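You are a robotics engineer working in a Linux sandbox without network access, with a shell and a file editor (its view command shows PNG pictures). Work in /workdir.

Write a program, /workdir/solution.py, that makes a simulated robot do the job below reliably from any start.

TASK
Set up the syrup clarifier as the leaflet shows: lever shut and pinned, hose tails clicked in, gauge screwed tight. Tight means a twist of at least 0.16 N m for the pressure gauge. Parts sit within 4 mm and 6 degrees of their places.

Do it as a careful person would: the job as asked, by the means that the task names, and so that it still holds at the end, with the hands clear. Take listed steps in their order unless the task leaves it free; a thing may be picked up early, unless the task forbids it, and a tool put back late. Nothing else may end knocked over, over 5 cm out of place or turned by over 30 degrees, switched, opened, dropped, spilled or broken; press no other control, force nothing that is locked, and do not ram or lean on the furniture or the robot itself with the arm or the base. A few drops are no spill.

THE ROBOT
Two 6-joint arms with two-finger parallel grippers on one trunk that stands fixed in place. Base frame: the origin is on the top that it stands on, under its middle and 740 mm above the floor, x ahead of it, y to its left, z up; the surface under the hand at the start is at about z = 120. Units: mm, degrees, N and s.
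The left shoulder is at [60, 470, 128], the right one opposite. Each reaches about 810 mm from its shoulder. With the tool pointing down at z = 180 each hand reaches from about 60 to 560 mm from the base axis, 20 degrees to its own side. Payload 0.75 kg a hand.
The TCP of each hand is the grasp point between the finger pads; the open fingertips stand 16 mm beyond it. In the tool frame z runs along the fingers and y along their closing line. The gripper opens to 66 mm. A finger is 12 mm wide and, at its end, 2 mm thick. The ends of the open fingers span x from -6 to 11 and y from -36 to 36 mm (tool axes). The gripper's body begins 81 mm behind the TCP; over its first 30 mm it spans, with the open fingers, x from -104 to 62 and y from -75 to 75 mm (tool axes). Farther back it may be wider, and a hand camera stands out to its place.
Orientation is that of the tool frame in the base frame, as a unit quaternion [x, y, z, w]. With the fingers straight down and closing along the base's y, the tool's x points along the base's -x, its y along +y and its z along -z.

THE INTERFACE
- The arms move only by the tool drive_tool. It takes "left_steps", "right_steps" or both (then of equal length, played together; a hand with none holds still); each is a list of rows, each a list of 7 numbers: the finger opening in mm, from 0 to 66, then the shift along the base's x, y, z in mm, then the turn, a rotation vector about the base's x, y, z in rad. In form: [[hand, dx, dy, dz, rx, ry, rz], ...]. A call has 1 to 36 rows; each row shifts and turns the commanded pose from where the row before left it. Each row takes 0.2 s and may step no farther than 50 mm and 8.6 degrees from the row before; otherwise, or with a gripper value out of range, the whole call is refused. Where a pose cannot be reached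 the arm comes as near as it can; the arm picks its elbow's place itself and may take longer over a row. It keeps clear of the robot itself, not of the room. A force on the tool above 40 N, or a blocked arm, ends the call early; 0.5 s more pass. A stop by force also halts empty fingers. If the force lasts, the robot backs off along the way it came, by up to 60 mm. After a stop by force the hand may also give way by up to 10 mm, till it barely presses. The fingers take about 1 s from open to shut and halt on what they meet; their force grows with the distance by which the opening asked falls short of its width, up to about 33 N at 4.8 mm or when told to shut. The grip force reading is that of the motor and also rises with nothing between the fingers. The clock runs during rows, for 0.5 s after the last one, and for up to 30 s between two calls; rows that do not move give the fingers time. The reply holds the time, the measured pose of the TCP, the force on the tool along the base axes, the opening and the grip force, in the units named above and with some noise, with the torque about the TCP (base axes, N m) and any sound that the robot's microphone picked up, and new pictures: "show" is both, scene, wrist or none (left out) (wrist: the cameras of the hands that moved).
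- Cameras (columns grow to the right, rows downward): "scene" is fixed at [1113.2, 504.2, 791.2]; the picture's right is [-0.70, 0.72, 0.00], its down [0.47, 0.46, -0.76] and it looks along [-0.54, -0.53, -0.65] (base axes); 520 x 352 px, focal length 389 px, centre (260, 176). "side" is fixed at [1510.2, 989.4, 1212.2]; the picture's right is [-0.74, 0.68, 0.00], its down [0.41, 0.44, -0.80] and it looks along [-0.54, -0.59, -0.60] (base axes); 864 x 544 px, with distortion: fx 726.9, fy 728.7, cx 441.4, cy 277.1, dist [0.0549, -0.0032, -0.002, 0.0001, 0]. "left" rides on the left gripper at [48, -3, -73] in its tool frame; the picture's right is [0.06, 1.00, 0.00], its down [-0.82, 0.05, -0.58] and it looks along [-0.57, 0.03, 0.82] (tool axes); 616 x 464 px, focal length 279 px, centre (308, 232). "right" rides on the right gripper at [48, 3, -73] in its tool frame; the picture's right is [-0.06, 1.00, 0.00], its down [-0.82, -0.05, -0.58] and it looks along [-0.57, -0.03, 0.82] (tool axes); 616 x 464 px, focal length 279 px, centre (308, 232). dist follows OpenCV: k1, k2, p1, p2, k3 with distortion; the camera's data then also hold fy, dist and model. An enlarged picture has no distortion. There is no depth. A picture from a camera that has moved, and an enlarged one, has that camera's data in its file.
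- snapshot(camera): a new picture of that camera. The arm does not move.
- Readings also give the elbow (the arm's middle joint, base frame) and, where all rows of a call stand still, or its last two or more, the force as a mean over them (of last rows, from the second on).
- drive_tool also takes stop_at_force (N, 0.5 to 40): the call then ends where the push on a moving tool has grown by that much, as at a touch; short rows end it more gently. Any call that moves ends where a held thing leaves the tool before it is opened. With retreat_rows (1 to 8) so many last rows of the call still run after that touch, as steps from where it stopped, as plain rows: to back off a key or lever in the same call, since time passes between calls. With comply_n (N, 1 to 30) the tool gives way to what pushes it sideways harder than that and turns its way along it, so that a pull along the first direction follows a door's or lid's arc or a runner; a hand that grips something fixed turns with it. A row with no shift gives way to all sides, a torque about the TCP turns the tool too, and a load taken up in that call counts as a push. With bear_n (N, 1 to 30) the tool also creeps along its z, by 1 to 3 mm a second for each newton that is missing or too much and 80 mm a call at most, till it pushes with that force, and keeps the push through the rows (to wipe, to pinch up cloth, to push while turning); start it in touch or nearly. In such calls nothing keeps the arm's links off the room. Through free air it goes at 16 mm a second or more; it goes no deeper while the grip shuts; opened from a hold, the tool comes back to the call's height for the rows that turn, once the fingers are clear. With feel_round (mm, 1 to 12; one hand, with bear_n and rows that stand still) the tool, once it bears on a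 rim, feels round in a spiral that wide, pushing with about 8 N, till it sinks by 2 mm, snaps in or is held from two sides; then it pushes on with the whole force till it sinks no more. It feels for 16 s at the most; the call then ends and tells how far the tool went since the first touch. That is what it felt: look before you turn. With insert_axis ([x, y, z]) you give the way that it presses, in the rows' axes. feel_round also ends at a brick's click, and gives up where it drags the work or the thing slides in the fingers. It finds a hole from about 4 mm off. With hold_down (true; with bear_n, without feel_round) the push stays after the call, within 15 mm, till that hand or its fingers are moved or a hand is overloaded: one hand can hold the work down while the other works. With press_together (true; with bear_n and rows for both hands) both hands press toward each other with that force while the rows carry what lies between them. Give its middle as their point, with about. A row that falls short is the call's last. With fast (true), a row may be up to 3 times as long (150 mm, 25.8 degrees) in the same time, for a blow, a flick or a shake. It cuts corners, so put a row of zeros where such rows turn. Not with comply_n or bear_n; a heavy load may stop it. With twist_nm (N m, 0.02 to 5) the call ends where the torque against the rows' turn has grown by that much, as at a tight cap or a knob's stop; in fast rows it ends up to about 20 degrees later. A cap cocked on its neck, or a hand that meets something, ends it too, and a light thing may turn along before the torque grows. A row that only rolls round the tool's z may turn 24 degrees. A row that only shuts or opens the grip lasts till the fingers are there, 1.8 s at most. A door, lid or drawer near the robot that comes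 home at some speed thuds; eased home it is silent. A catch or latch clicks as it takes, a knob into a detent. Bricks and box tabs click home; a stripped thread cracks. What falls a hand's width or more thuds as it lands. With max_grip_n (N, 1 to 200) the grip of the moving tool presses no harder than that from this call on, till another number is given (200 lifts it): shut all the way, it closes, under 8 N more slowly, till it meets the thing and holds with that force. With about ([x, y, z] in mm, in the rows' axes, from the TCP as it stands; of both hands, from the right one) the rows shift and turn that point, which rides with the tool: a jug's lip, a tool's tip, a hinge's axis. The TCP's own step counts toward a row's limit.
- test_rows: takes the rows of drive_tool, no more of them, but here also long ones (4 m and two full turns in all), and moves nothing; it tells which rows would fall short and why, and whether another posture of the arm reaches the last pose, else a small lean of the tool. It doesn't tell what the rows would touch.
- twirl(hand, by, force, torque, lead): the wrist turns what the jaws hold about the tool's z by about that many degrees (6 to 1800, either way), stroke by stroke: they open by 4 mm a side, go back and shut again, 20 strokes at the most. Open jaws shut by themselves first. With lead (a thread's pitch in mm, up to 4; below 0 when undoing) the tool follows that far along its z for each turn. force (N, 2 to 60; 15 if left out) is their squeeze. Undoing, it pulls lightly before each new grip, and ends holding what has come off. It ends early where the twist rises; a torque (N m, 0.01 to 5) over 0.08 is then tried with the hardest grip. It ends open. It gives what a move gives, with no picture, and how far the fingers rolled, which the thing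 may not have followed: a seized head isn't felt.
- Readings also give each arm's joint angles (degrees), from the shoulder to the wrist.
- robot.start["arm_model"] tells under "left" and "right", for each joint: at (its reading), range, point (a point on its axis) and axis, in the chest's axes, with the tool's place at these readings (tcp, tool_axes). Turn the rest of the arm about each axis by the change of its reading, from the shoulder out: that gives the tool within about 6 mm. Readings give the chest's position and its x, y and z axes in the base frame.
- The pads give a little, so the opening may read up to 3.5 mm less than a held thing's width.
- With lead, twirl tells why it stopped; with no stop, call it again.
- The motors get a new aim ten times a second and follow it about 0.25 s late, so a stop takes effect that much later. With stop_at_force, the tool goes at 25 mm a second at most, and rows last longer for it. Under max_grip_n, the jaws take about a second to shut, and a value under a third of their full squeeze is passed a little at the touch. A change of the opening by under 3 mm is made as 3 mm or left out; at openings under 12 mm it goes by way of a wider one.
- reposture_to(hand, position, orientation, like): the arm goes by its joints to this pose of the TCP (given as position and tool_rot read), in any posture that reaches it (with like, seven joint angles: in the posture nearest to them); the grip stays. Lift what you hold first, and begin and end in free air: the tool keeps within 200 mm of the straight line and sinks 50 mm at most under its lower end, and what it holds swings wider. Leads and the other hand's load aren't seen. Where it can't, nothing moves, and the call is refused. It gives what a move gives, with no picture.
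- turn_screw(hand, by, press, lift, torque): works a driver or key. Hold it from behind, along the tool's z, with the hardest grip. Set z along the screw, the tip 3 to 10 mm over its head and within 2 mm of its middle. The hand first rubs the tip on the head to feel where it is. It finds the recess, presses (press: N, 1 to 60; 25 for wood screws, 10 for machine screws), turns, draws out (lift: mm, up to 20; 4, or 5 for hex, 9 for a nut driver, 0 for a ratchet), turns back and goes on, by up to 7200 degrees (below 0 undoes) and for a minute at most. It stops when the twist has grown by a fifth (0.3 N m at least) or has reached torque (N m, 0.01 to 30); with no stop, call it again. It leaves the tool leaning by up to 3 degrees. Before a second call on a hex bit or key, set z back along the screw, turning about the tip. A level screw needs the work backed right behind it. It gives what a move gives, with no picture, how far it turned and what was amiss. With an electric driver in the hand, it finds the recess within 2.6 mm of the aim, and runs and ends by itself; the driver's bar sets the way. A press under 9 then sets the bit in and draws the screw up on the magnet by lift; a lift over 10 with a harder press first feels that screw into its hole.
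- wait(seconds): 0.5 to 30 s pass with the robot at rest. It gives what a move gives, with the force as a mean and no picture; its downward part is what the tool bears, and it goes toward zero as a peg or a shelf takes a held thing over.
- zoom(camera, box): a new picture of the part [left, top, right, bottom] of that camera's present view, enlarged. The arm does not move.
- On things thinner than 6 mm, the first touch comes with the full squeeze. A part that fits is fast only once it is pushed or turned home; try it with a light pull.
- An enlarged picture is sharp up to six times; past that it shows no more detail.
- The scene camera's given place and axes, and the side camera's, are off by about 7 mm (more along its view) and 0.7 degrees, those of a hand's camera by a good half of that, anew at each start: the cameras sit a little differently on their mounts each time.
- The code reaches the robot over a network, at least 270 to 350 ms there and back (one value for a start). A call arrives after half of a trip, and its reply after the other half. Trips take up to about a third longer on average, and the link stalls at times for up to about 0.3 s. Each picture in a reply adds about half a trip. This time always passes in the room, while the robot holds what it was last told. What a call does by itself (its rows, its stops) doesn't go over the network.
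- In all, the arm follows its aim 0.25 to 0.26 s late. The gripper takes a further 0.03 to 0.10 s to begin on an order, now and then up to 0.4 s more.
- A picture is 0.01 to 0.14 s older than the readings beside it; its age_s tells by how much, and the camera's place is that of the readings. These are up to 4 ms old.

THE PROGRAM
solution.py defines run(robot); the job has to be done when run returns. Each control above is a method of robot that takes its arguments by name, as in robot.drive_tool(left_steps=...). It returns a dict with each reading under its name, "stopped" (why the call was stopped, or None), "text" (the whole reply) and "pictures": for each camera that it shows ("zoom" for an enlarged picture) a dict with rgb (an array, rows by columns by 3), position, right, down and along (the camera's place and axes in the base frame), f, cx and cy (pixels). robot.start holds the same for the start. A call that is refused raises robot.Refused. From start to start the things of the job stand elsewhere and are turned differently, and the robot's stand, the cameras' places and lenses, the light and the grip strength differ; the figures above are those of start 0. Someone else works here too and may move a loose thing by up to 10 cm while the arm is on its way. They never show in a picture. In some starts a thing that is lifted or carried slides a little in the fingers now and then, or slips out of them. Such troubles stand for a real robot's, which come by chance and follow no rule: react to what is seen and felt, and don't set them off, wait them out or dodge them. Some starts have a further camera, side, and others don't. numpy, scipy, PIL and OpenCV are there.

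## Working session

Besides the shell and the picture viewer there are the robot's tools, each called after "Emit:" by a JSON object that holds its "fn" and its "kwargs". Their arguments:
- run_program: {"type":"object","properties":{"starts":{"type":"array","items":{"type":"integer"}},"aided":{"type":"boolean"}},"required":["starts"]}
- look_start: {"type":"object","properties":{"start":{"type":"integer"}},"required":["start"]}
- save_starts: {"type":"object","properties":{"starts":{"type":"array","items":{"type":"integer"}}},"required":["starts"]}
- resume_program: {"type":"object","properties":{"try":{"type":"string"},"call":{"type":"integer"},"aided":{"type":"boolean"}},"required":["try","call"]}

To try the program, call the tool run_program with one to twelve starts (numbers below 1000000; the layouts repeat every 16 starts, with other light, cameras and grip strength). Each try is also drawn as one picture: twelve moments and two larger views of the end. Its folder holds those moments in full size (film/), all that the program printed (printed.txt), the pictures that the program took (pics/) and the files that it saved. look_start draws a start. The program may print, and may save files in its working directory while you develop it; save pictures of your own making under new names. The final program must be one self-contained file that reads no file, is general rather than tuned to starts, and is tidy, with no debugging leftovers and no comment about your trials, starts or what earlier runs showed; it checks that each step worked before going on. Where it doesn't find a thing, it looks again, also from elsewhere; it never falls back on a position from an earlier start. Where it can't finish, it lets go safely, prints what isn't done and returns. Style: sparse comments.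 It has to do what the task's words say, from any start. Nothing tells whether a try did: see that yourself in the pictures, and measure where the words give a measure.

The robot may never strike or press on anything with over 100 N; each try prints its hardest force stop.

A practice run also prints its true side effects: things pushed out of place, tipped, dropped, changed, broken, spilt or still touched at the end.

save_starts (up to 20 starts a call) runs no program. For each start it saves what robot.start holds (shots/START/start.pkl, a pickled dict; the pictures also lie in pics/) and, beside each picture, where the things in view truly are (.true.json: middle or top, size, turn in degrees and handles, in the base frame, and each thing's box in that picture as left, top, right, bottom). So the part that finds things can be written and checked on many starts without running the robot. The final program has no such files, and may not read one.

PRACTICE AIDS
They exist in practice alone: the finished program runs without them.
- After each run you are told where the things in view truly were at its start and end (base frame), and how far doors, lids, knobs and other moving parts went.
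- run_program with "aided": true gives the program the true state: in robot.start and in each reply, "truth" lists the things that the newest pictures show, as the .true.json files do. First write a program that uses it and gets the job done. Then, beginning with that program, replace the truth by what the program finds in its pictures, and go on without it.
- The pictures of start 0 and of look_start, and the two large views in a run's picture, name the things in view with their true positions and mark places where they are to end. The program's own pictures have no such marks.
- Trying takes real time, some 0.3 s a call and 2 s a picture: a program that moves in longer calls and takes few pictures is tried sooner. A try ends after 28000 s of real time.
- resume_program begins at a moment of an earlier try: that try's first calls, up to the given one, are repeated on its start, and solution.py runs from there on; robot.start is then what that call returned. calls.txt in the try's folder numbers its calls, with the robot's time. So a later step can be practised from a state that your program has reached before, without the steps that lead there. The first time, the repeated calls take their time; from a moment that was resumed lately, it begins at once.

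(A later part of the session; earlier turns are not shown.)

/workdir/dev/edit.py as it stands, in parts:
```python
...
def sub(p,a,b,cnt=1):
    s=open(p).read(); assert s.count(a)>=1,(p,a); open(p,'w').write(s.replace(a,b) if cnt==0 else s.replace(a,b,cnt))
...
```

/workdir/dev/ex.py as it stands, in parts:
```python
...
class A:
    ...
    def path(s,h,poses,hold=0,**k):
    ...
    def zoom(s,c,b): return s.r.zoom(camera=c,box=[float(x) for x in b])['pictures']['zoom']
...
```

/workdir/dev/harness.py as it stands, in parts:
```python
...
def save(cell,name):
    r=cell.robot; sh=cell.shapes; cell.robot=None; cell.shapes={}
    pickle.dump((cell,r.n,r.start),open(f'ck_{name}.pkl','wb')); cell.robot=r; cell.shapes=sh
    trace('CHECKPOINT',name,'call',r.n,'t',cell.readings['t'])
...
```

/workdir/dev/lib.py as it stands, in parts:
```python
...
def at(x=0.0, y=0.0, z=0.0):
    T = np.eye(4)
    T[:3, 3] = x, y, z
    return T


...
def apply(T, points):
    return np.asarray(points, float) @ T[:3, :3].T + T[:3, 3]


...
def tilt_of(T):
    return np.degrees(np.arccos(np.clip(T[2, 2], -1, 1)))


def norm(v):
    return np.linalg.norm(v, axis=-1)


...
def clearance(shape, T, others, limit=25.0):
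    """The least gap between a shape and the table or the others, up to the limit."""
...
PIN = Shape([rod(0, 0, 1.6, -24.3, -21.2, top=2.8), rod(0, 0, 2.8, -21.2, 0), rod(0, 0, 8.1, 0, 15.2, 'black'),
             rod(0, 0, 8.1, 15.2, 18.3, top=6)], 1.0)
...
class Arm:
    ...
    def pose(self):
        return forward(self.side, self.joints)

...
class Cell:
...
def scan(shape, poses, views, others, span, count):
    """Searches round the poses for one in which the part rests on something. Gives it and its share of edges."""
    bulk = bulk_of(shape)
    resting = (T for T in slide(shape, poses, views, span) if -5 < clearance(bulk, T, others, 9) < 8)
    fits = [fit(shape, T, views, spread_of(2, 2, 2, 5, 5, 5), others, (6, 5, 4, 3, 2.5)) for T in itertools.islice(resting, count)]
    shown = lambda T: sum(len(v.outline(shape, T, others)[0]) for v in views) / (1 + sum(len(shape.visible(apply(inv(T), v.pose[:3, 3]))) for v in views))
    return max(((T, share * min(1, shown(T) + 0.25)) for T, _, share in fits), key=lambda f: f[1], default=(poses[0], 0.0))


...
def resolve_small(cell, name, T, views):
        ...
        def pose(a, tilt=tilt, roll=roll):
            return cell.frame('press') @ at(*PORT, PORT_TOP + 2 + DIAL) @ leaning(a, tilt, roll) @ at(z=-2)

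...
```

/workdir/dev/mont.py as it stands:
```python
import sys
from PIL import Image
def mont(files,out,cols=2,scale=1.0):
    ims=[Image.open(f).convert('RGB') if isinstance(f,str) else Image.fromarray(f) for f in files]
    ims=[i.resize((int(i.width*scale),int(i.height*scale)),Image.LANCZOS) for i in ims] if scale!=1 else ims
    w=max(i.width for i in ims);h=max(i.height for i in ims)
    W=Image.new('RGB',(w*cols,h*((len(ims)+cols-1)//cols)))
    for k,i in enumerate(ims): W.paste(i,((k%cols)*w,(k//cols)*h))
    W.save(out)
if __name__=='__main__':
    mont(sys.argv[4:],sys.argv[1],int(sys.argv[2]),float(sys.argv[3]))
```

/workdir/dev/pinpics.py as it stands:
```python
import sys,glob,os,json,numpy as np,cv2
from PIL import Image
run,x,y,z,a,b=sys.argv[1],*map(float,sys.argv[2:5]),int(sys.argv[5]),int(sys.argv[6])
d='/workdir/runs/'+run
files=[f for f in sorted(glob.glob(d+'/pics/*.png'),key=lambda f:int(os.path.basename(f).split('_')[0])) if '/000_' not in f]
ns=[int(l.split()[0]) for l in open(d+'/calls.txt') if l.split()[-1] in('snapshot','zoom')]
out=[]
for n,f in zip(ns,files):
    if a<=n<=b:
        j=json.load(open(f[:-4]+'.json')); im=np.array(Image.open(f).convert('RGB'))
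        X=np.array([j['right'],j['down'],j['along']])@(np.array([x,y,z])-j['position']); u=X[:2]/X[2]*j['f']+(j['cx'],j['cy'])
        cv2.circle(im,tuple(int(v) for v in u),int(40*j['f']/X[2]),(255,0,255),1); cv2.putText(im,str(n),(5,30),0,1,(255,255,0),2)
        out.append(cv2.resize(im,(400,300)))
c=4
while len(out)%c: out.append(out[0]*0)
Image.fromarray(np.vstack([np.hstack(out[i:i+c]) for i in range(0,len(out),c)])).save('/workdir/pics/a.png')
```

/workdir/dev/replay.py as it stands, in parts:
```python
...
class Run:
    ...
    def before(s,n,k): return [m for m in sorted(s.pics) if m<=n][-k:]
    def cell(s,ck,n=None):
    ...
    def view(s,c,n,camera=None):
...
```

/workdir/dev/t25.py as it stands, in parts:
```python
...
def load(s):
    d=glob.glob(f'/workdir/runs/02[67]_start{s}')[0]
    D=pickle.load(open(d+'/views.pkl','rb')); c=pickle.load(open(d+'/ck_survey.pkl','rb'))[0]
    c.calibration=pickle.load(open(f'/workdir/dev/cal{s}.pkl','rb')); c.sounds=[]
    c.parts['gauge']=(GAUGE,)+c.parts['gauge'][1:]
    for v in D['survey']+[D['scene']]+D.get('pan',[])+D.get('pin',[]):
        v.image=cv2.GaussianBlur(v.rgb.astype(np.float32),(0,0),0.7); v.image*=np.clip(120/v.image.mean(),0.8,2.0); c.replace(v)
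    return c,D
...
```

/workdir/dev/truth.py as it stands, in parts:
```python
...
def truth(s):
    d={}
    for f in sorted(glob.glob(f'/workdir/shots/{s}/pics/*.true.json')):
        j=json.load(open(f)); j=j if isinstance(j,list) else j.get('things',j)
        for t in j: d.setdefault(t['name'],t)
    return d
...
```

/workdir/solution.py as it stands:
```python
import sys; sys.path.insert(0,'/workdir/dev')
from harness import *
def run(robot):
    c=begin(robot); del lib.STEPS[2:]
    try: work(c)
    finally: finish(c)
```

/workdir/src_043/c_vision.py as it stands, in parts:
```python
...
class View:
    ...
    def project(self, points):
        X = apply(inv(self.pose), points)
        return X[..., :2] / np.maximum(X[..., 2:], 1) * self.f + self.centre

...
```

View /workdir/pics/a.png

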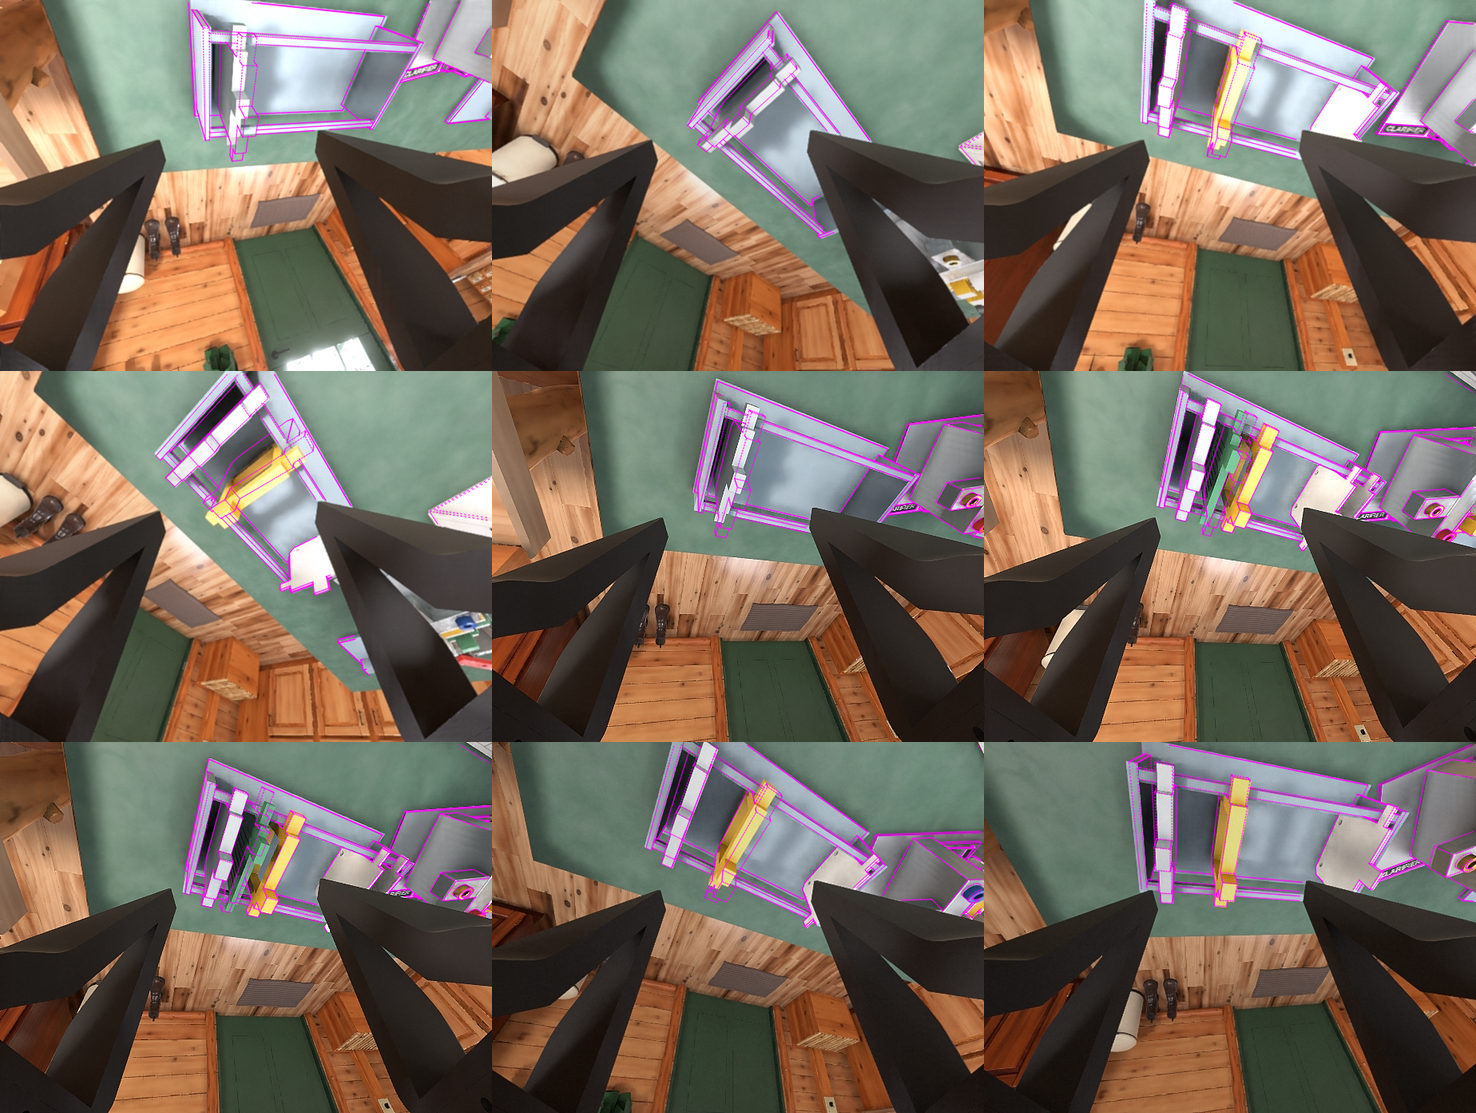

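Emit:
{"fn": "run_program", "kwargs": {"starts": [84,88,86]}}

```text
start 84: the program ran to its end; ended at 394 s after 128 calls; force stops 0; side effects: none; picture: runs/044_start84/film.png
truly, at the start (base frame, mm): syrup clarifier middle [513.0, -52.0, 71.0], turned 94.0 degrees; filter pad middle [539.0, -233.0, 80.0], turned 96.0 degrees; hollow frame middle [556.0, -399.0, 80.0], turned 96.0 degrees; filter pad middle [542.0, -266.0, 80.0], turned 96.0 degrees; ribbed plate middle [559.0, -433.0, 80.0], turned 96.0 degrees; filter pad middle [546.0, -299.0, 80.0], turned 96.0 degrees; hollow frame middle [553.0, -366.0, 80.0], turned 96.0 degrees; filter pad middle [549.0, -333.0, 80.0], turned 96.0 degrees; end plate middle [563.0, -466.0, 80.0], turned 96.0 degrees; drip pan middle [506.0, 162.0, 31.0], turned -123.0 degrees; lock pin middle [637.0, 345.0, 21.0], turned -139.0 degrees; hose tail middle [595.0, 295.0, 53.0], turned 90.0 degrees; hose tail middle [545.0, 295.0, 53.0], turned 90.0 degrees; pressure gauge middle [485.0, 295.0, 65.0], turned 90.0 degrees; lamp battery middle [320.0, -770.0, 141.0], turned 94.0 degrees; lamp battery middle [320.0, -850.0, 141.0], turned 97.0 degrees
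truly, at the end (base frame, mm): syrup clarifier middle [513.0, -52.0, 71.0], turned 94.0 degrees; filter pad middle [539.0, -233.0, 80.0], turned 96.0 degrees; hollow frame middle [556.0, -399.0, 80.0], turned 96.0 degrees; filter pad middle [542.0, -266.0, 80.0], turned 96.0 degrees; ribbed plate middle [559.0, -433.0, 80.0], turned 96.0 degrees; filter pad middle [546.0, -299.0, 80.0], turned 96.0 degrees; hollow frame middle [553.0, -366.0, 80.0], turned 96.0 degrees; filter pad middle [549.0, -333.0, 80.0], turned 96.0 degrees; end plate middle [563.0, -466.0, 80.0], turned 96.0 degrees; drip pan middle [414.0, 394.0, 20.0], turned 122.0 degrees; lock pin middle [637.0, 345.0, 21.0], turned -139.0 degrees; hose tail middle [595.0, 295.0, 53.0], turned 90.0 degrees; hose tail middle [545.0, 295.0, 53.0], turned 90.0 degrees; pressure gauge middle [485.0, 295.0, 65.0], turned 90.0 degrees; lamp battery middle [320.0, -770.0, 141.0], turned 94.0 degrees; clarifier plate rack middle [551.0, -351.0, 48.0], turned 96.0 degrees
truly, parts that move: cam lever turns from 0 (shut) to 120 (open) degrees: 0 at the start, 0 to 0 on the way, 0 at the end

start 88: the program ran to its end; ended at 356 s after 116 calls; force stops 0; side effects: none; picture: runs/044_start88/film.png
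truly, at the start (base frame, mm): syrup clarifier middle [491.0, -40.0, 71.0], turned -93.0 degrees; filter pad middle [537.0, -231.0, 80.0], turned 97.0 degrees; hollow frame middle [558.0, -398.0, 80.0], turned 97.0 degrees; filter pad middle [541.0, -265.0, 80.0], turned 97.0 degrees; ribbed plate middle [563.0, -431.0, 80.0], turned 97.0 degrees; filter pad middle [546.0, -298.0, 80.0], turned 97.0 degrees; hollow frame middle [554.0, -364.0, 80.0], turned 97.0 degrees; filter pad middle [550.0, -331.0, 80.0], turned 97.0 degrees; end plate middle [567.0, -464.0, 80.0], turned 97.0 degrees; drip pan middle [638.0, 140.0, 29.0], turned -93.0 degrees; lock pin middle [672.0, 348.0, 21.0], turned -37.0 degrees; hose tail middle [595.0, 295.0, 53.0], turned 90.0 degrees; hose tail middle [545.0, 295.0, 53.0], turned 90.0 degrees; pressure gauge middle [485.0, 295.0, 65.0], turned 90.0 degrees; lamp battery middle [320.0, -770.0, 141.0], turned 94.0 degrees; lamp battery middle [320.0, -850.0, 141.0], turned 97.0 degrees
truly, at the end (base frame, mm): syrup clarifier middle [491.0, -40.0, 71.0], turned -93.0 degrees; filter pad middle [537.0, -231.0, 80.0], turned 97.0 degrees; hollow frame middle [558.0, -398.0, 80.0], turned 97.0 degrees; filter pad middle [541.0, -265.0, 80.0], turned 97.0 degrees; ribbed plate middle [563.0, -431.0, 80.0], turned 97.0 degrees; filter pad middle [546.0, -298.0, 80.0], turned 97.0 degrees; hollow frame middle [554.0, -364.0, 80.0], turned 97.0 degrees; filter pad middle [550.0, -331.0, 80.0], turned 97.0 degrees; end plate middle [567.0, -464.0, 80.0], turned 97.0 degrees; drip pan middle [410.0, 434.0, 20.0], turned 130.0 degrees; lock pin middle [672.0, 348.0, 21.0], turned -37.0 degrees; hose tail middle [595.0, 295.0, 53.0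], turned 90.0 degrees; hose tail middle [545.0, 295.0, 53.0], turned 90.0 degrees; pressure gauge middle [485.0, 295.0, 65.0], turned 90.0 degrees; lamp battery middle [320.0, -770.0, 141.0], turned 94.0 degrees; clarifier plate rack middle [552.0, -349.0, 48.0], turned 97.0 degrees
truly, parts that move: cam lever turns from 0 (shut) to 120 (open) degrees: 0 at the start, 0 to 0 on the way, 0 at the end

start 86: the program ran to its end; ended at 428 s after 138 calls; force stops 0; side effects: none; picture: runs/044_start86/film.png
truly, at the start (base frame, mm): syrup clarifier middle [455.0, 23.0, 71.0], turned 68.0 degrees; filter pad middle [496.0, -181.0, 80.0], turned 91.0 degrees; hollow frame middle [498.0, -349.0, 80.0], turned 91.0 degrees; filter pad middle [496.0, -215.0, 80.0], turned 91.0 degrees; ribbed plate middle [499.0, -382.0, 80.0], turned 91.0 degrees; filter pad middle [497.0, -248.0, 80.0], turned 91.0 degrees; hollow frame middle [498.0, -315.0, 80.0], turned 91.0 degrees; filter pad middle [497.0, -282.0, 80.0], turned 91.0 degrees; end plate middle [499.0, -416.0, 80.0], turned 91.0 degrees; drip pan middle [451.0, 277.0, 31.0], turned -89.0 degrees; lock pin middle [545.0, 190.0, 21.0], turned -4.0 degrees; hose tail middle [545.0, 345.0, 53.0], turned 90.0 degrees; hose tail middle [495.0, 345.0, 53.0], turned 90.0 degrees; pressure gauge middle [435.0, 345.0, 65.0], turned 90.0 degrees; cam lever middle [475.0, 123.0, 103.0], turned to 0.0 degrees (shut 0.0, open 120.0); clarifier leaflet middle [192.0, 3.0, 133.0], turned 83.0 degrees
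truly, at the end (base frame, mm): syrup clarifier middle [455.0, 23.0, 71.0], turned 68.0 degrees; filter pad middle [496.0, -181.0, 80.0], turned 91.0 degrees; hollow frame middle [498.0, -349.0, 80.0], turned 91.0 degrees; filter pad middle [496.0, -215.0, 80.0], turned 91.0 degrees; ribbed plate middle [499.0, -382.0, 80.0], turned 91.0 degrees; filter pad middle [497.0, -248.0, 80.0], turned 91.0 degrees; hollow frame middle [498.0, -315.0, 80.0], turned 91.0 degrees; filter pad middle [497.0, -282.0, 80.0], turned 91.0 degrees; end plate middle [499.0, -416.0, 80.0], turned 91.0 degrees; drip pan middle [365.0, 490.0, 20.0], turned 137.0 degrees; lock pin middle [545.0, 190.0, 21.0], turned -4.0 degrees; hose tail middle [545.0, 345.0, 53.0], turned 90.0 degrees; hose tail middle [495.0, 345.0, 53.0], turned 90.0 degrees; pressure gauge middle [435.0, 345.0, 65.0], turned 90.0 degrees; lamp battery middle [270.0, -720.0, 141.0], turned 94.0 degrees; clarifier plate rack middle [498.0, -300.0, 48.0], turned 91.0 degrees
truly, parts that move: cam lever turns from 0 (shut) to 120 (open) degrees: 0 at the start, 0 to 0 on the way, 0 at the end
```

```bash
cd /workdir; cp final_043.py solution.py; for s in 84 88 86; do echo == $s; grep -E "blob|seek pin|DONE" runs/044_start$s/trace.txt | cut -c1-90 | tr -s ' ' | tr '\n' ';'; echo; done; sed -i 's/int(40\*j\[.f.\]\/X\[2\])/abs(int(40*j["f"]\/X[2]))/' dev/pinpics.py; rm pics/a.png; python3 dev/pinpics.py 044_start84 637 345 21 57 79 && ls -la pics/a.png
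```

```text
== 84
DONE 0 finding the press, the rack and the tray 46 155.8; blob 0.83 [645. 345. 19.]; blob 0.7 [362.5 157.5 31. ]; blob 0.53 [ 627.5 -100. 31. ];seek pin 0.45 [654.26 332.62 32.75] -59.99 111.4; blob 0.83 [655. 340. 19.]; blob 0.59 [627.5 357.5 31. ]; blob 0.44 [712.5 367.5 19. ];seek pin 0.35 [655.39 336.75 25.14] 135.66 69.4;seek pin 0.33 [655.56 335.11 25.3 ] 134.58 72.28;seek pin 0.0 [353.29 181.08 11.38] -95.33 79.52; blob 0.55 [440. 195. 31.]; blob 0.51 [482.5 137.5 31. ]; blob 0.4 [477.5 85. 31. ];seek pin 0.0 [456.35 187.4 23.61] -128.14 79.89;seek pin 0.0 [456.58 166.54 31.65] -31.53 69.55; blob 0.87 [645. 342.5 31. ]; blob 0.7 [360. 152.5 31. ]; blob 0.45 [610. 147.5 31. ];seek pin 0.38 [656.34 334.44 26.33] 137.46 81.97; blob 0.83 [645. 347.5 31. ];seek pin 0.39 [655.44 333.45 27.82] 129.44 88.76;seek pin 0.47 [332.9 118.77 42.81] 33.58 69.97; blob 0.57 [365. 165. 31.]; blob 0.49 [452.5 82.5 19. ]; blob 0.48 [370. 200. 31.];seek pin 0.0 [341.79 188.69 35.85] -63.71 73.41;seek pin 0.24 [459.32 62.41 22.34] -29.02 90.06;seek pin 0.0 [579.24 133.86 27.39] -116.53 101.15; blob 0.63 [557.5 82.5 19. ]; blob 0.42 [540. 107.5 31. ];seek pin 0.0 [547.19 111.7 25.91] 140.62 101.57;seek pin 0.0 [561.75 119.82 32.72] 75.99 109.58; blob 0.71 [635. 350. 8.]; blob 0.71 [652.5 340. 31. ]; blob 0.71 [362.5 157.5 31. ];seek pin 0.43 [643.34 348.16 23.76] -40.23 70.36; blob 0.83 [640. 345. 31.]; blob 0.78 [665. 332.5 19. ]; blob 0.51 [620. 367.5 31. ];seek pin 0.41 [644.01 347.53 24.2 ] -43.38 78.78;seek pin 0.43 [647.33 344.77 22.09] -37.61 79.93;seek pin 0.39 [655.19 333.34 25.89] 127.57 79.47; blob 0.83 [652.5 342.5 19. ];seek pin 0.39 [655.23 333.35 25.71] 127.59 79.12;seek pin 0.48 [353.2 180.65 9.74] -94.72 82.26; blob 0.54 [442.5 207.5 31. ]; blob 0.44 [480.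 140. 31.]; blob 0.43 [427.5 62.5 31. ];seek pin 0.0 [437.1 206.57 38.29] -39.83 67.29;seek pin 0.0 [457.34 165.56 30.23] -31.3 69.75;DONE 1 clearing the table 125 388.5;
== 88
DONE 0 finding the press, the rack and the tray 46 146.4; blob 0.83 [670. 355. 19.]; blob 0.71 [700. 380. 8.]; blob 0.64 [542.5 152.5 31. ];seek pin 0.39 [660.61 345.19 11.31] -7.83 67.58; blob 0.83 [667.5 355. 19. ]; blob 0.71 [660. 190. 19.]; blob 0.62 [680. 215. 31.];seek pin 0.37 [658.96 344.88 15.03] -0.26 66.99;seek pin 0.0 [647.51 220.83 31.74] 140.46 112.62;seek pin 0.22 [665.63 356.25 11.79] 44.49 89.77; blob 0.83 [665. 357.5 19. ]; blob 0.46 [680. 190. 8.]; blob 0.45 [670. 230. 31.];seek pin 0.36 [659.47 344.76 13.2 ] -0.03 67.53;seek pin 0.0 [666.1 218.66 21.41] 11.99 109.6;seek pin 0.0 [569.32 161.33 34.95] 88.3 81.72; blob 0.63 [445. 207.5 19. ]; blob 0.55 [415. 92.5 8. ]; blob 0.55 [715. -67.5 19. ];seek pin 0.0 [444.71 194.95 28.98] 4.53 104.93;seek pin 0.0 [425.81 62.65 19.51] 87.19 79.4; blob 0.83 [670. 350. 19.]; blob 0.49 [680. 190. 19.]; blob 0.48 [660. 285. 31.];seek pin 0.34 [675.21 345.05 26.06] 125.83 81.67; blob 0.83 [662.5 357.5 19. ]; blob 0.7 [662.5 190. 19. ]; blob 0.61 [675. 215. 31.];seek pin 0.34 [675.21 345.05 26.06] 125.83 81.67;seek pin 0.0 [647.88 217.98 31.23] 140.59 114.94;seek pin 0.51 [700.55 157.95 24.77] 78.18 83.03; blob 0.54 [672.5 187.5 31. ];seek pin 0.43 [697.56 157.09 27.65] -105.23 93.24;seek pin 0.0 [646.73 268.3 48.5 ] -175.7 93.86; blob 0.83 [660. 350. 19.]; blob 0.78 [675. 190. 19.]; blob 0.78 [677.5 217.5 31. ];seek pin 0.0 [664.33 319.57 19.94] 87.5 74.55;seek pin 0.62 [663.45 179.69 8.71] -171.42 92.34;DONE 1 clearing the table 111 344.3;
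== 86
DONE 0 finding the press, the rack and the tray 45 146.6; blob 0.86 [547.5 185. 31. ]; blob 0.63 [620. 327.5 31. ]; blob 0.63 [560. 170. 8.];seek pin 0.33 [536.1 176.05 22.17] 40.96 69.96; blob 0.81 [545. 182.5 19. ]; blob 0.58 [567.5 107.5 8. ]; blob 0.56 [562.5 137.5 31. ];seek pin 0.33 [536.07 175.99 21.87] 40.95 69.53;seek pin 0.0 [564.84 82.49 11.49] -123.89 112.79;seek pin 0.0 [620.87 325.78 40.57] 79.21 88.21; blob 0.69 [530. 132.5 8. ]; blob 0.69 [545. 180. 31.]; blob 0.53 [440. 172.5 8. ];seek pin 0.51 [541.17 123.06 7.15] -11.7 92.08;seek pin 0.37 [543.45 144.1 13.76] 111.4 81.27;seek pin 0.32 [537.49 172.78 23.48] 56.22 79.88; blob 0.83 [550. 192.5 31. ]; blob 0.82 [540. 172.5 8. ]; blob 0.52 [560. 112.5 8. ];seek pin 0.32 [547.24 169.96 23.07] 97.21 79.24;seek pin 0.33 [537.77 172.77 23.55] 54.91 79.52; blob 0.69 [550. 185. 31.]; blob 0.63 [620. 327.5 31. ]; blob 0.61 [397.5 322.5 31. ];seek pin 0.32 [535.54 176.42 22.52] 41.26 70.14; blob 0.82 [545. 187.5 31. ]; blob 0.68 [540. 167.5 8. ]; blob 0.56 [562.5 120. 19. ];seek pin 0.32 [535.54 176.42 22.52] 41.26 70.14;seek pin 0.33 [537.63 174.54 22.3 ] 56.31 69.38;seek pin 0.0 [612.55 334.81 41.39] -14.47 88.62; blob 0.71 [532.5 160. 19. ]; blob 0.71 [540. 187.5 31. ]; blob 0.56 [520. 392.5 19. ];seek pin 0.32 [520.89 148.19 7.83] -23.97 89.01;seek pin 0.4 [540.68 168.87 13.25] -111.57 69.07;seek pin 0.0 [386.72 285.8 28.05] 98.44 79.58; blob 0.75 [390. 315. 19.]; blob 0.71 [570. 152.5 8. ]; blob 0.71 [592.5 130. 8. ];seek pin 0.0 [386.72 285.78 28.27] 99.93 80.02;seek pin 0.45 [544.28 187.33 24.41] -14.23 89.95; blob 0.88 [547.5 185. 31. ]; blob 0.63 [620. 327.5 31. ]; blob 0.59 [567.5 175. 8. ];seek pin 0.31 [535.48 176.23 22.35] 40.14 70.32; blob 0.81 [547.5 187.5 31. ]; blob 0.71 [537.5 170. 8. ]; blob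 0.57 [567.5 107.5 8. ];seek pin 0.31 [535.48 176.23 22.35] 40.14 70.32;seek pin 0.34 [535.78 176.4 22.21] 40.15 68.75;seek pin 0.0 [610.43 323.66 30.27] -44.02 89.97; blob 0.71 [532.5 160. 19. ]; blob 0.71 [540. 187.5 31. ]; blob 0.67 [520. 392.5 19. ];seek pin 0.36 [519.52 145.86 6.35] -23.35 88.92;seek pin 0.45 [540.18 168.9 15.51] -104.52 68.89;seek pin 0.32 [537.61 173.24 21.24] 55.39 70.24; blob 0.81 [545. 172.5 19. ]; blob 0.69 [550. 200. 31.]; blob 0.51 [560. 112.5 8. ];seek pin 0.33 [537.11 171.92 25.68] 48.89 89.02;seek pin 0.23 [533.36 177.71 21.4 ] 30.89 70.82;DONE 1 clearing the table 135 422.5;
-rw-r--r-- 1 agent agent 2068734 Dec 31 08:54 pics/a.png
```

```bash
cd /workdir/dev; cat > pinset.py <<'EOF'
"""Collects all the pin searches of the traced runs: views, things, truth."""
from replay import *
import re, lib
EOF
cat > t63.py <<'EOF'
from replay import *
from PIL import Image
out=[]
for s,p in ((84,(637,345,21)),(88,(672,348,21)),(86,(545,190,21))):
    r=Run(f'044_start{s}'); c=r.cell('0')
    n=min(int(f.split('seekpin')[1][:-4]) for f in glob.glob(r.d+'/seekpin*.png'))
    for m in r.before(n,2):
        v=r.view(c,m); u=v.project(np.array(p,float)+(8,0,0)); k=45*v.f/norm(v.pose[:3,3]-p)
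        M=np.float32([[k/160,0,u[0]-k],[0,k/160,u[1]-k]])
        out.append(cv2.warpAffine(v.rgb,M,(320,320),flags=cv2.WARP_INVERSE_MAP|cv2.INTER_CUBIC)); print(s,m,v.pose[:3,3].round(),v.f,u.round())
Image.fromarray(np.vstack([np.hstack(out[0::2]),np.hstack(out[1::2])])).save('/workdir/pics/b.png')
EOF
python3 t63.py; sed -n 40,100p ../src/c_vision.py
```

```text
84 63 [574. 450. 165.] 424.3 [305. 249.]
84 65 [483. 420.  99.] 422.4 [289. 252.]
88 63 [596. 446. 170.] 422.4 [331. 263.]
88 65 [589. 318. 188.] 424.1 [277. 242.]
86 62 [542. 337. 153.] 425.0 [321. 226.]
86 64 [613. 248. 198.] 419.8 [307. 217.]
        return i[ok], u[ok], np.c_[-t[:, 1], t[:, 0]]

    def edges(self, u, normal, radius):
        """For each pixel, how far along its normal the likeliest edge lies, and its weight."""
        step = 0.5 if radius < 8 else 1.0
        s = np.arange(-radius - 1, radius + 1.01, step)
        profile = 0
        for k in (-1.5, 0, 1.5):
            grid = (u[:, None] + normal[:, None] * s[:, None] + normal[:, None, ::-1] * (k, -k)).astype(np.float32)
            profile = profile + cv2.remap(self.image, grid, None, cv2.INTER_LINEAR, borderMode=cv2.BORDER_REPLICATE)
        k = int(1 / step)
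        s, g = s[k:-k], norm(profile[:, 2 * k:] - profile[:, :-2 * k]) / 3
        peak = np.zeros(g.shape, bool)
        peak[:, 1:-1] = (g[:, 1:-1] >= g[:, :-2]) & (g[:, 1:-1] > g[:, 2:])
        score = np.where(peak & (g > 10), g / (g + 25) * np.exp(-0.5 * (s / (0.6 * radius)) ** 2), 0)
        i, j = np.arange(len(u)), np.clip(score.argmax(1), 1, len(s) - 2)
        a, b, c = g[i, j - 1], g[i, j], g[i, j + 1]
        offset = s[j] + step * np.clip(0.5 * (a - c) / np.minimum(a - 2 * b + c, -1e-6), -0.5, 0.5)
        return offset, np.where(score[i, j] > 0, b / (b + 25), 0)

    def slopes(self, T, points, normal):
        """How each point moves along its normal under a small twist of the shape."""
        V = inv(self.pose) @ T
        X = apply(V, points)
        g = (np.c_[normal, -(normal * X[:, :2]).sum(1) / X[:, 2]] * self.f / X[:, 2:]) @ V[:3, :3]
        return np.c_[g, np.radians(np.cross(points, g))]

    def level(self, z, xs, ys):
        """The picture laid on the plane at height z."""
        X, Y = np.meshgrid(xs, ys, indexing='ij')
        u = self.project(np.stack([X, Y, np.full(X.shape, z)], -1)).astype(np.float32)
        return cv2.remap(self.image, u, None, cv2.INTER_LINEAR, borderMode=cv2.BORDER_REPLICATE)


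def colour_score(image, colour):
    r, g, b = np.moveaxis(image, -1, 0)
    total = r + g + b + 30
    score = {'red': lambda: ((r - np.maximum(g, b)) / total - 0.15) / 0.15,
             'blue': lambda: ((b - np.maximum(r, g)) / total - 0.08) / 0.12,
             'yellow': lambda: ((np.minimum(r, g) - b) / total - 0.1) / 0.1,
             'green': lambda: ((g - np.maximum(r, b)) / total - 0.06) / 0.08,
             'white': lambda: (image.min(-1) / (image.max(-1) + 10) - 0.7) / 0.12 * (total > 360),
             'black': lambda: (110 - image.max(-1)) / 45}[colour]()
    return np.clip(score, 0, 1).astype(np.float32)


def edge_scores(image):
    """How clearly an edge of each of twelve directions passes each pixel."""
    gx, gy = (cv2.Sobel(image, cv2.CV_32F, *d) / 4 for d in ((1, 0), (0, 1)))
    a, b, c = (gx * gx).sum(2), (gy * gy).sum(2), (gx * gy).sum(2)
    strength, angle = np.sqrt(a + b), 0.5 * np.arctan2(2 * c, a - b)
    scores = []
    for k in range(12):
        e = (strength / (strength + 25) * np.abs(np.cos(angle - k * np.pi / 12)) ** 16).astype(np.float32)
        e = cv2.GaussianBlur(cv2.dilate(e, np.ones((3, 3))), (0, 0), 1.0)
        scores.append(e - 0.7 * cv2.GaussianBlur(e, (0, 0), 6))
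    return scores


def direction_bin(nx, ny):
    return np.round(np.arctan2(ny, nx) / (np.pi / 12)).astype(int) % 12
```

View /workdir/pics/b.png

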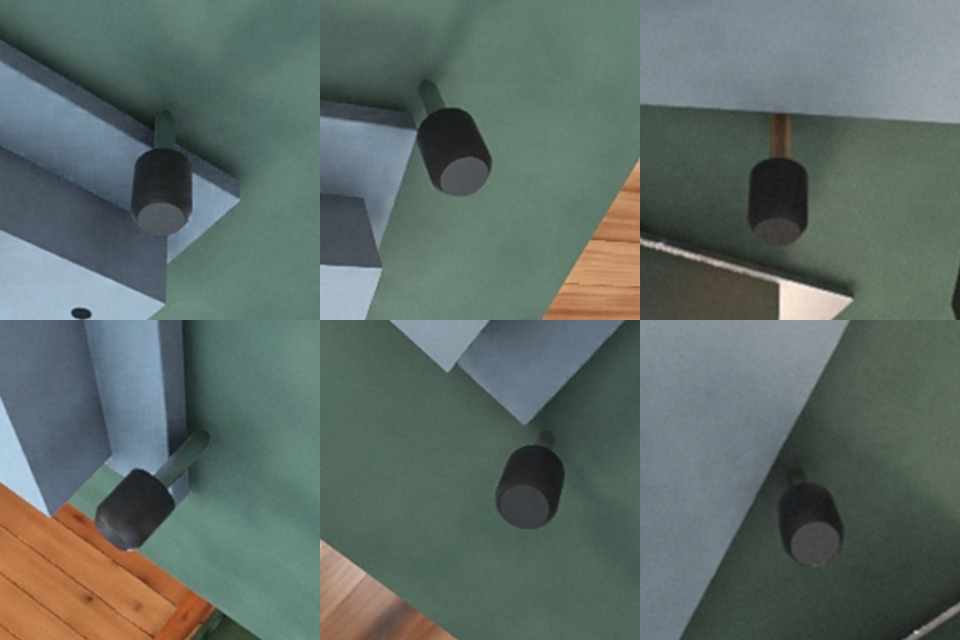

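```bash
cd /workdir/dev; cat > e1.py <<'EOF'
from edit import *
p='/workdir/src/f_loose.py'
sub(p,'''if -5 < clearance(bulk, T, others, 9) < 8)''','''if clearance(bulk, T, others, 0) > -5 and clearance(shape, T, others, 9) < 8)''')
EOF
python3 e1.py; cd ..; python3 dev/build.py; cd dev; cat > t64.py <<'EOF'
from replay import *
import lib
for s,p in ((84,(645,345,19)),(88,(670,355,19)),(86,(547,185,31))):
    r=Run(f'044_start{s}'); c=r.cell('0')
    n=min(int(f.split('seekpin')[1][:-4]) for f in glob.glob(r.d+'/seekpin*.png'))
    vs=[r.view(c,m) for m in r.before(n,2)]
    U,sh=resolve_small(c,'pin',at(*p)@at(z=-8),vs); print(s,sh,apply(U,PIN.middle),tilt_of(U))
EOF
python3 t64.py; cd ..; grep -n "" runs/043_start91/calls.txt | awk '$NF=="zoom"||$NF=="snapshot"{printf "%s ", $1}' | sed 's/[0-9]*://g' | tr ' ' '\n' | awk '$1>560' | tr '\n' ' '; python3 dev/pinpics.py 043_start91 565 332 53 560 700
```

```text
84 0.8485714285714285 [646.18 344.85  21.33] 0.29124629533454083
88 0.9047619047619048 [666.03 356.44  20.89] 0.31905980502290265
86 0.7588424437299035 [547.42 185.7   20.75] 0.698759692356498
569 570 577 578 582 598 599 600 603 614 616 617 619 620 628 629 638 639 643 648 649 650 651 653 655 657 659 661 663 665 667 669 671 673 675 677 679 681 685 686 687 689 691 693 695 697 699 701 703 705 707 709 711 713 717 718 719 721 723 725 727 729 731 733 735 737 739 741 743 745 749 750 751 753 755 757 759 761 763 765 767 769 771 773 775 777 781 782 783 785 787 789 791 793 795 797 799 801 803 805 807 809 
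```

```bash
cd /workdir; cat > dev/crops.py <<'EOF'
import sys,glob,os,json,numpy as np,cv2
from PIL import Image
run,p,rad,sel=sys.argv[1],np.array(eval(sys.argv[2]),float),float(sys.argv[3]),[int(a) for a in sys.argv[4:]]
d='/workdir/runs/'+run
files=[f for f in sorted(glob.glob(d+'/pics/*.png'),key=lambda f:int(os.path.basename(f).split('_')[0])) if '/000_' not in f]
ns=[int(l.split()[0]) for l in open(d+'/calls.txt') if l.split()[-1] in('snapshot','zoom')]
out=[]
for n,f in zip(ns[-len(files):],files):
    if n in sel:
        j=json.load(open(f[:-4]+'.json')); im=np.array(Image.open(f).convert('RGB'))
        X=np.array([j['right'],j['down'],j['along']])@(p-j['position']); u=X[:2]/X[2]*j['f']+(j['cx'],j['cy']); k=rad*j['f']/X[2]
        im=cv2.warpAffine(im,np.float32([[k/160,0,u[0]-k],[0,k/160,u[1]-k]]),(320,320),flags=cv2.WARP_INVERSE_MAP|cv2.INTER_CUBIC)
        cv2.putText(im,str(n),(5,25),0,.8,(255,255,0),2); out.append(im)
c=min(4,len(out))
while len(out)%c: out.append(out[0]*0)
Image.fromarray(np.vstack([np.hstack(out[i:i+c]) for i in range(0,len(out),c)])).save('/workdir/pics/b.png')
EOF
python3 dev/crops.py 043_start91 "(560,333,55)" 75 582 598 600 603 643 650 653 655; sed -n 578,604p runs/043_start91/calls.txt | awk '{printf "%s:%s:%s ", $1,$2, substr($NF,1,4)}'
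```

```text
578:1177.4:zoom 579:1184.5:driv 580:1190.3:driv 581:1195.0:driv 582:1195.4:snap 583:1197.8:driv 584:1199.5:driv 585:1200.6:driv 586:1202.5:driv 587:1203.6:driv 588:1204.7:driv 589:1206.1:driv 590:1207.6:driv 591:1209.5:driv 592:1210.8:driv 593:1212.3:driv 594:1214.2:driv 595:1218.1:driv 596:1219.4:driv 597:1223.5:driv 598:1223.9:zoom 599:1226.2:zoom 600:1227.6:zoom 601:1233.7:driv 602:1238.1:driv 603:1238.5:snap 604:1241.5:driv 
```

View /workdir/pics/b.png

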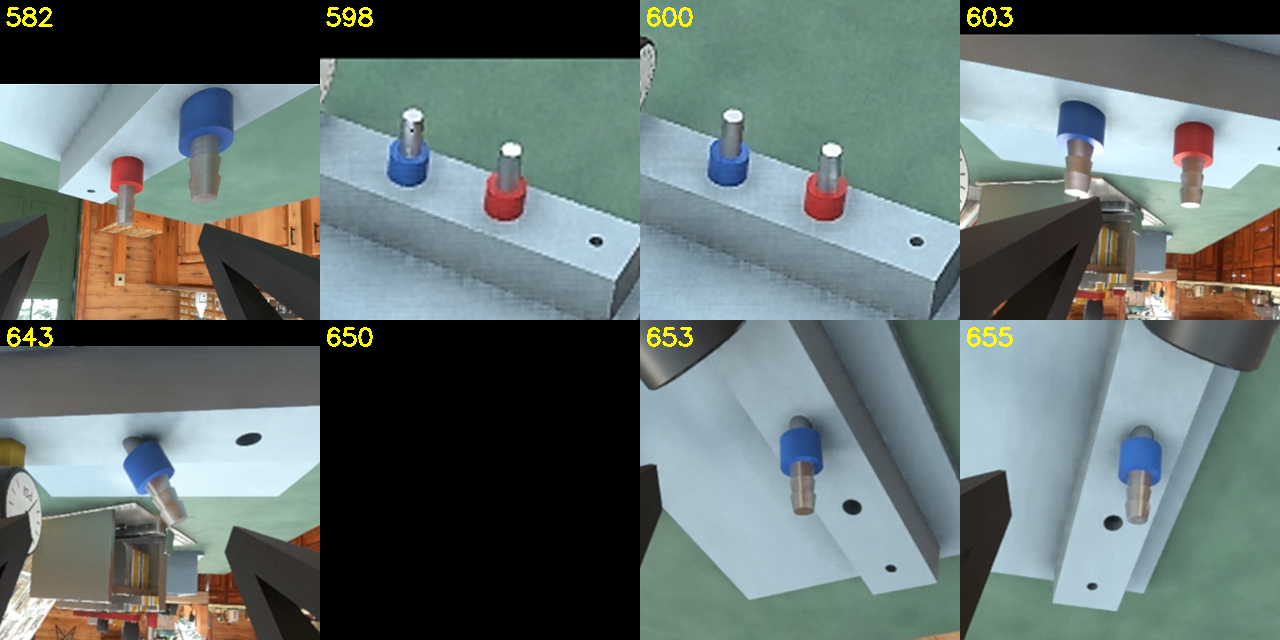

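```bash
cd /workdir; sed -n 603,616p runs/043_start91/calls.txt | awk '{printf "%s:%s:%s ", $1,$2, substr($NF,1,4)}'; cat > solution.py <<'EOF'
import numpy as np
def run(robot):
    s=robot.start; print({k:s[k] for k in ('t','left_position','left_tool_rot','left_width','left_ft_force')})
    p=robot.snapshot(camera='scene')['pictures']['scene']
    X=np.array([p['right'],p['down'],p['along']])@(np.array([560,333,70])-p['position']); u=X[:2]/X[2]*p['f']+(p['cx'],p['cy'])
    robot.zoom(camera='scene',box=[u[0]-60,u[1]-45,u[0]+60,u[1]+36]); robot.snapshot(camera='left')
EOF
```

```text
603:1238.5:snap 604:1241.5:driv 605:1243.2:driv 606:1244.3:driv 607:1245.4:driv 608:1247.3:driv 609:1248.4:driv 610:1249.5:driv 611:1251.2:driv 612:1253.5:driv 613:1258.5:driv 614:1258.9:snap 615:1261.4:driv 616:1261.8:zoom 
```

Emit:
{"fn": "resume_program", "kwargs": {"try": "043_start91", "call": 612}}

```text
start 91: the program ran to its end; ended at 1255 s after 3 calls; force stops 0; side effects: fp red is still touched; picture: runs/045_start91/film.png
truly, at the start (base frame, mm): syrup clarifier middle [518.0, -18.0, 71.0], turned -172.0 degrees; filter pad middle [545.0, -187.0, 80.0], turned 86.0 degrees; hollow frame middle [532.0, -354.0, 80.0], turned 86.0 degrees; filter pad middle [543.0, -221.0, 80.0], turned 86.0 degrees; ribbed plate middle [530.0, -388.0, 80.0], turned 86.0 degrees; filter pad middle [540.0, -254.0, 80.0], turned 86.0 degrees; hollow frame middle [535.0, -321.0, 80.0], turned 86.0 degrees; filter pad middle [538.0, -288.0, 80.0], turned 86.0 degrees; end plate middle [527.0, -421.0, 80.0], turned 86.0 degrees; drip pan middle [607.0, 174.0, 29.0], turned 91.0 degrees; lock pin middle [445.0, 342.0, 21.0], turned -86.0 degrees; hose tail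 middle [592.0, 331.0, 53.0], turned 86.0 degrees; hose tail middle [543.0, 334.0, 53.0], turned 86.0 degrees; pressure gauge middle [483.0, 339.0, 65.0], turned 86.0 degrees; lamp battery middle [320.0, -770.0, 141.0], turned 94.0 degrees; lamp battery middle [320.0, -850.0, 141.0], turned 97.0 degrees
truly, at the end (base frame, mm): syrup clarifier middle [479.0, 15.0, 71.0], turned 111.0 degrees; filter pad middle [457.0, 42.0, 91.0], turned 110.0 degrees; hollow frame middle [460.0, 31.0, 91.0], turned 111.0 degrees; filter pad middle [464.0, 22.0, 91.0], turned 111.0 degrees; ribbed plate middle [464.0, 15.0, 91.0], turned 111.0 degrees; filter pad middle [468.0, 9.0, 91.0], turned 111.0 degrees; hollow frame middle [472.0, -1.0, 91.0], turned 111.0 degrees; filter pad middle [474.0, -10.0, 91.0], turned 111.0 degrees; end plate middle [451.0, 50.0, 91.0], turned 110.0 degrees; drip pan middle [484.0, 29.0, 26.0], turned 109.0 degrees; lock pin middle [472.0, 97.0, 136.0], turned -144.0 degrees; hose tail middle [593.0, 330.0, 84.0], turned 82.0 degrees; hose tail middle [553.0, 333.0, 58.0], turned 115.0 degrees; pressure gauge middle [484.0, 340.0, 65.0], turned 84.0 degrees; clarifier fittings board middle [555.0, 283.0, 21.0], turned 85.0 degrees; cam lever middle [461.0, 89.0, 103.0], turned to 119.9 degrees (shut 0.0, open 120.0)
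truly, parts that move: kitchen scale tare button slides from 0 (shut) to 2 (open) mm: -0 at the start, -0 to -0 on the way, -0 at the end; cam lever turns from 0 (shut) to 120 (open) degrees: 0 at the start, 0 to 120 on the way, 119.9 at the end
{'t': 1253.5, 'left_position': [590.7, 334.5, 100.5], 'left_tool_rot': [0.614, 0.671, -0.286, 0.301], 'left_width': 9.0, 'left_ft_force': [1.2, -0.3, -3.8]}
```

Emit:
{"fn": "resume_program", "kwargs": {"try": "043_start91", "call": 604}}

```text
start 91: the program ran to its end; ended at 1243 s after 3 calls; force stops 0; side effects: none; picture: runs/046_start91/film.png
truly, at the start (base frame, mm): syrup clarifier middle [518.0, -18.0, 71.0], turned -172.0 degrees; filter pad middle [545.0, -187.0, 80.0], turned 86.0 degrees; hollow frame middle [532.0, -354.0, 80.0], turned 86.0 degrees; filter pad middle [543.0, -221.0, 80.0], turned 86.0 degrees; ribbed plate middle [530.0, -388.0, 80.0], turned 86.0 degrees; filter pad middle [540.0, -254.0, 80.0], turned 86.0 degrees; hollow frame middle [535.0, -321.0, 80.0], turned 86.0 degrees; filter pad middle [538.0, -288.0, 80.0], turned 86.0 degrees; end plate middle [527.0, -421.0, 80.0], turned 86.0 degrees; drip pan middle [607.0, 174.0, 29.0], turned 91.0 degrees; lock pin middle [445.0, 342.0, 21.0], turned -86.0 degrees; hose tail middle [592.0, 331.0, 53.0], turned 86.0 degrees; hose tail middle [543.0, 334.0, 53.0], turned 86.0 degrees; pressure gauge middle [483.0, 339.0, 65.0], turned 86.0 degrees; lamp battery middle [320.0, -770.0, 141.0], turned 94.0 degrees; lamp battery middle [320.0, -850.0, 141.0], turned 97.0 degrees
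truly, at the end (base frame, mm): syrup clarifier middle [479.0, 15.0, 71.0], turned 111.0 degrees; filter pad middle [457.0, 42.0, 91.0], turned 110.0 degrees; hollow frame middle [460.0, 31.0, 91.0], turned 111.0 degrees; filter pad middle [464.0, 22.0, 91.0], turned 111.0 degrees; ribbed plate middle [464.0, 15.0, 91.0], turned 111.0 degrees; filter pad middle [468.0, 9.0, 91.0], turned 111.0 degrees; hollow frame middle [472.0, -1.0, 91.0], turned 111.0 degrees; filter pad middle [474.0, -10.0, 91.0], turned 111.0 degrees; end plate middle [451.0, 50.0, 91.0], turned 110.0 degrees; drip pan middle [484.0, 29.0, 26.0], turned 109.0 degrees; lock pin middle [472.0, 97.0, 136.0], turned -144.0 degrees; hose tail middle [592.0, 331.0, 53.0], turned 82.0 degrees; hose tail middle [543.0, 334.0, 53.0], turned 86.0 degrees; pressure gauge middle [483.0, 339.0, 65.0], turned 86.0 degrees; clarifier fittings board middle [554.0, 283.0, 21.0], turned 86.0 degrees; cam lever middle [461.0, 89.0, 103.0], turned to 119.9 degrees (shut 0.0, open 120.0)
truly, parts that move: kitchen scale tare button slides from 0 (shut) to 2 (open) mm: -0 at the start, -0 to -0 on the way, -0 at the end; cam lever turns from 0 (shut) to 120 (open) degrees: 0 at the start, 0 to 120 on the way, 119.9 at the end
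{'t': 1241.5, 'left_position': [589.2, 369.1, 99.0], 'left_tool_rot': [0.621, 0.667, -0.282, 0.3], 'left_width': 25.5, 'left_ft_force': [-6.2, -0.9, -0.7]}
```

```bash
cd /workdir; ls runs/045_start91/pics runs/046_start91/pics | grep png; python3 dev/mont.py pics/b.png 2 0.9 $(ls runs/046_start91/pics/*.png | grep -v /000 | tail -2) $(ls runs/045_start91/pics/*.png | grep -v /000| tail -2)
```

```text
668_scene.png
669_zoom.png
670_left.png
660_scene.png
661_zoom.png
662_left.png
```

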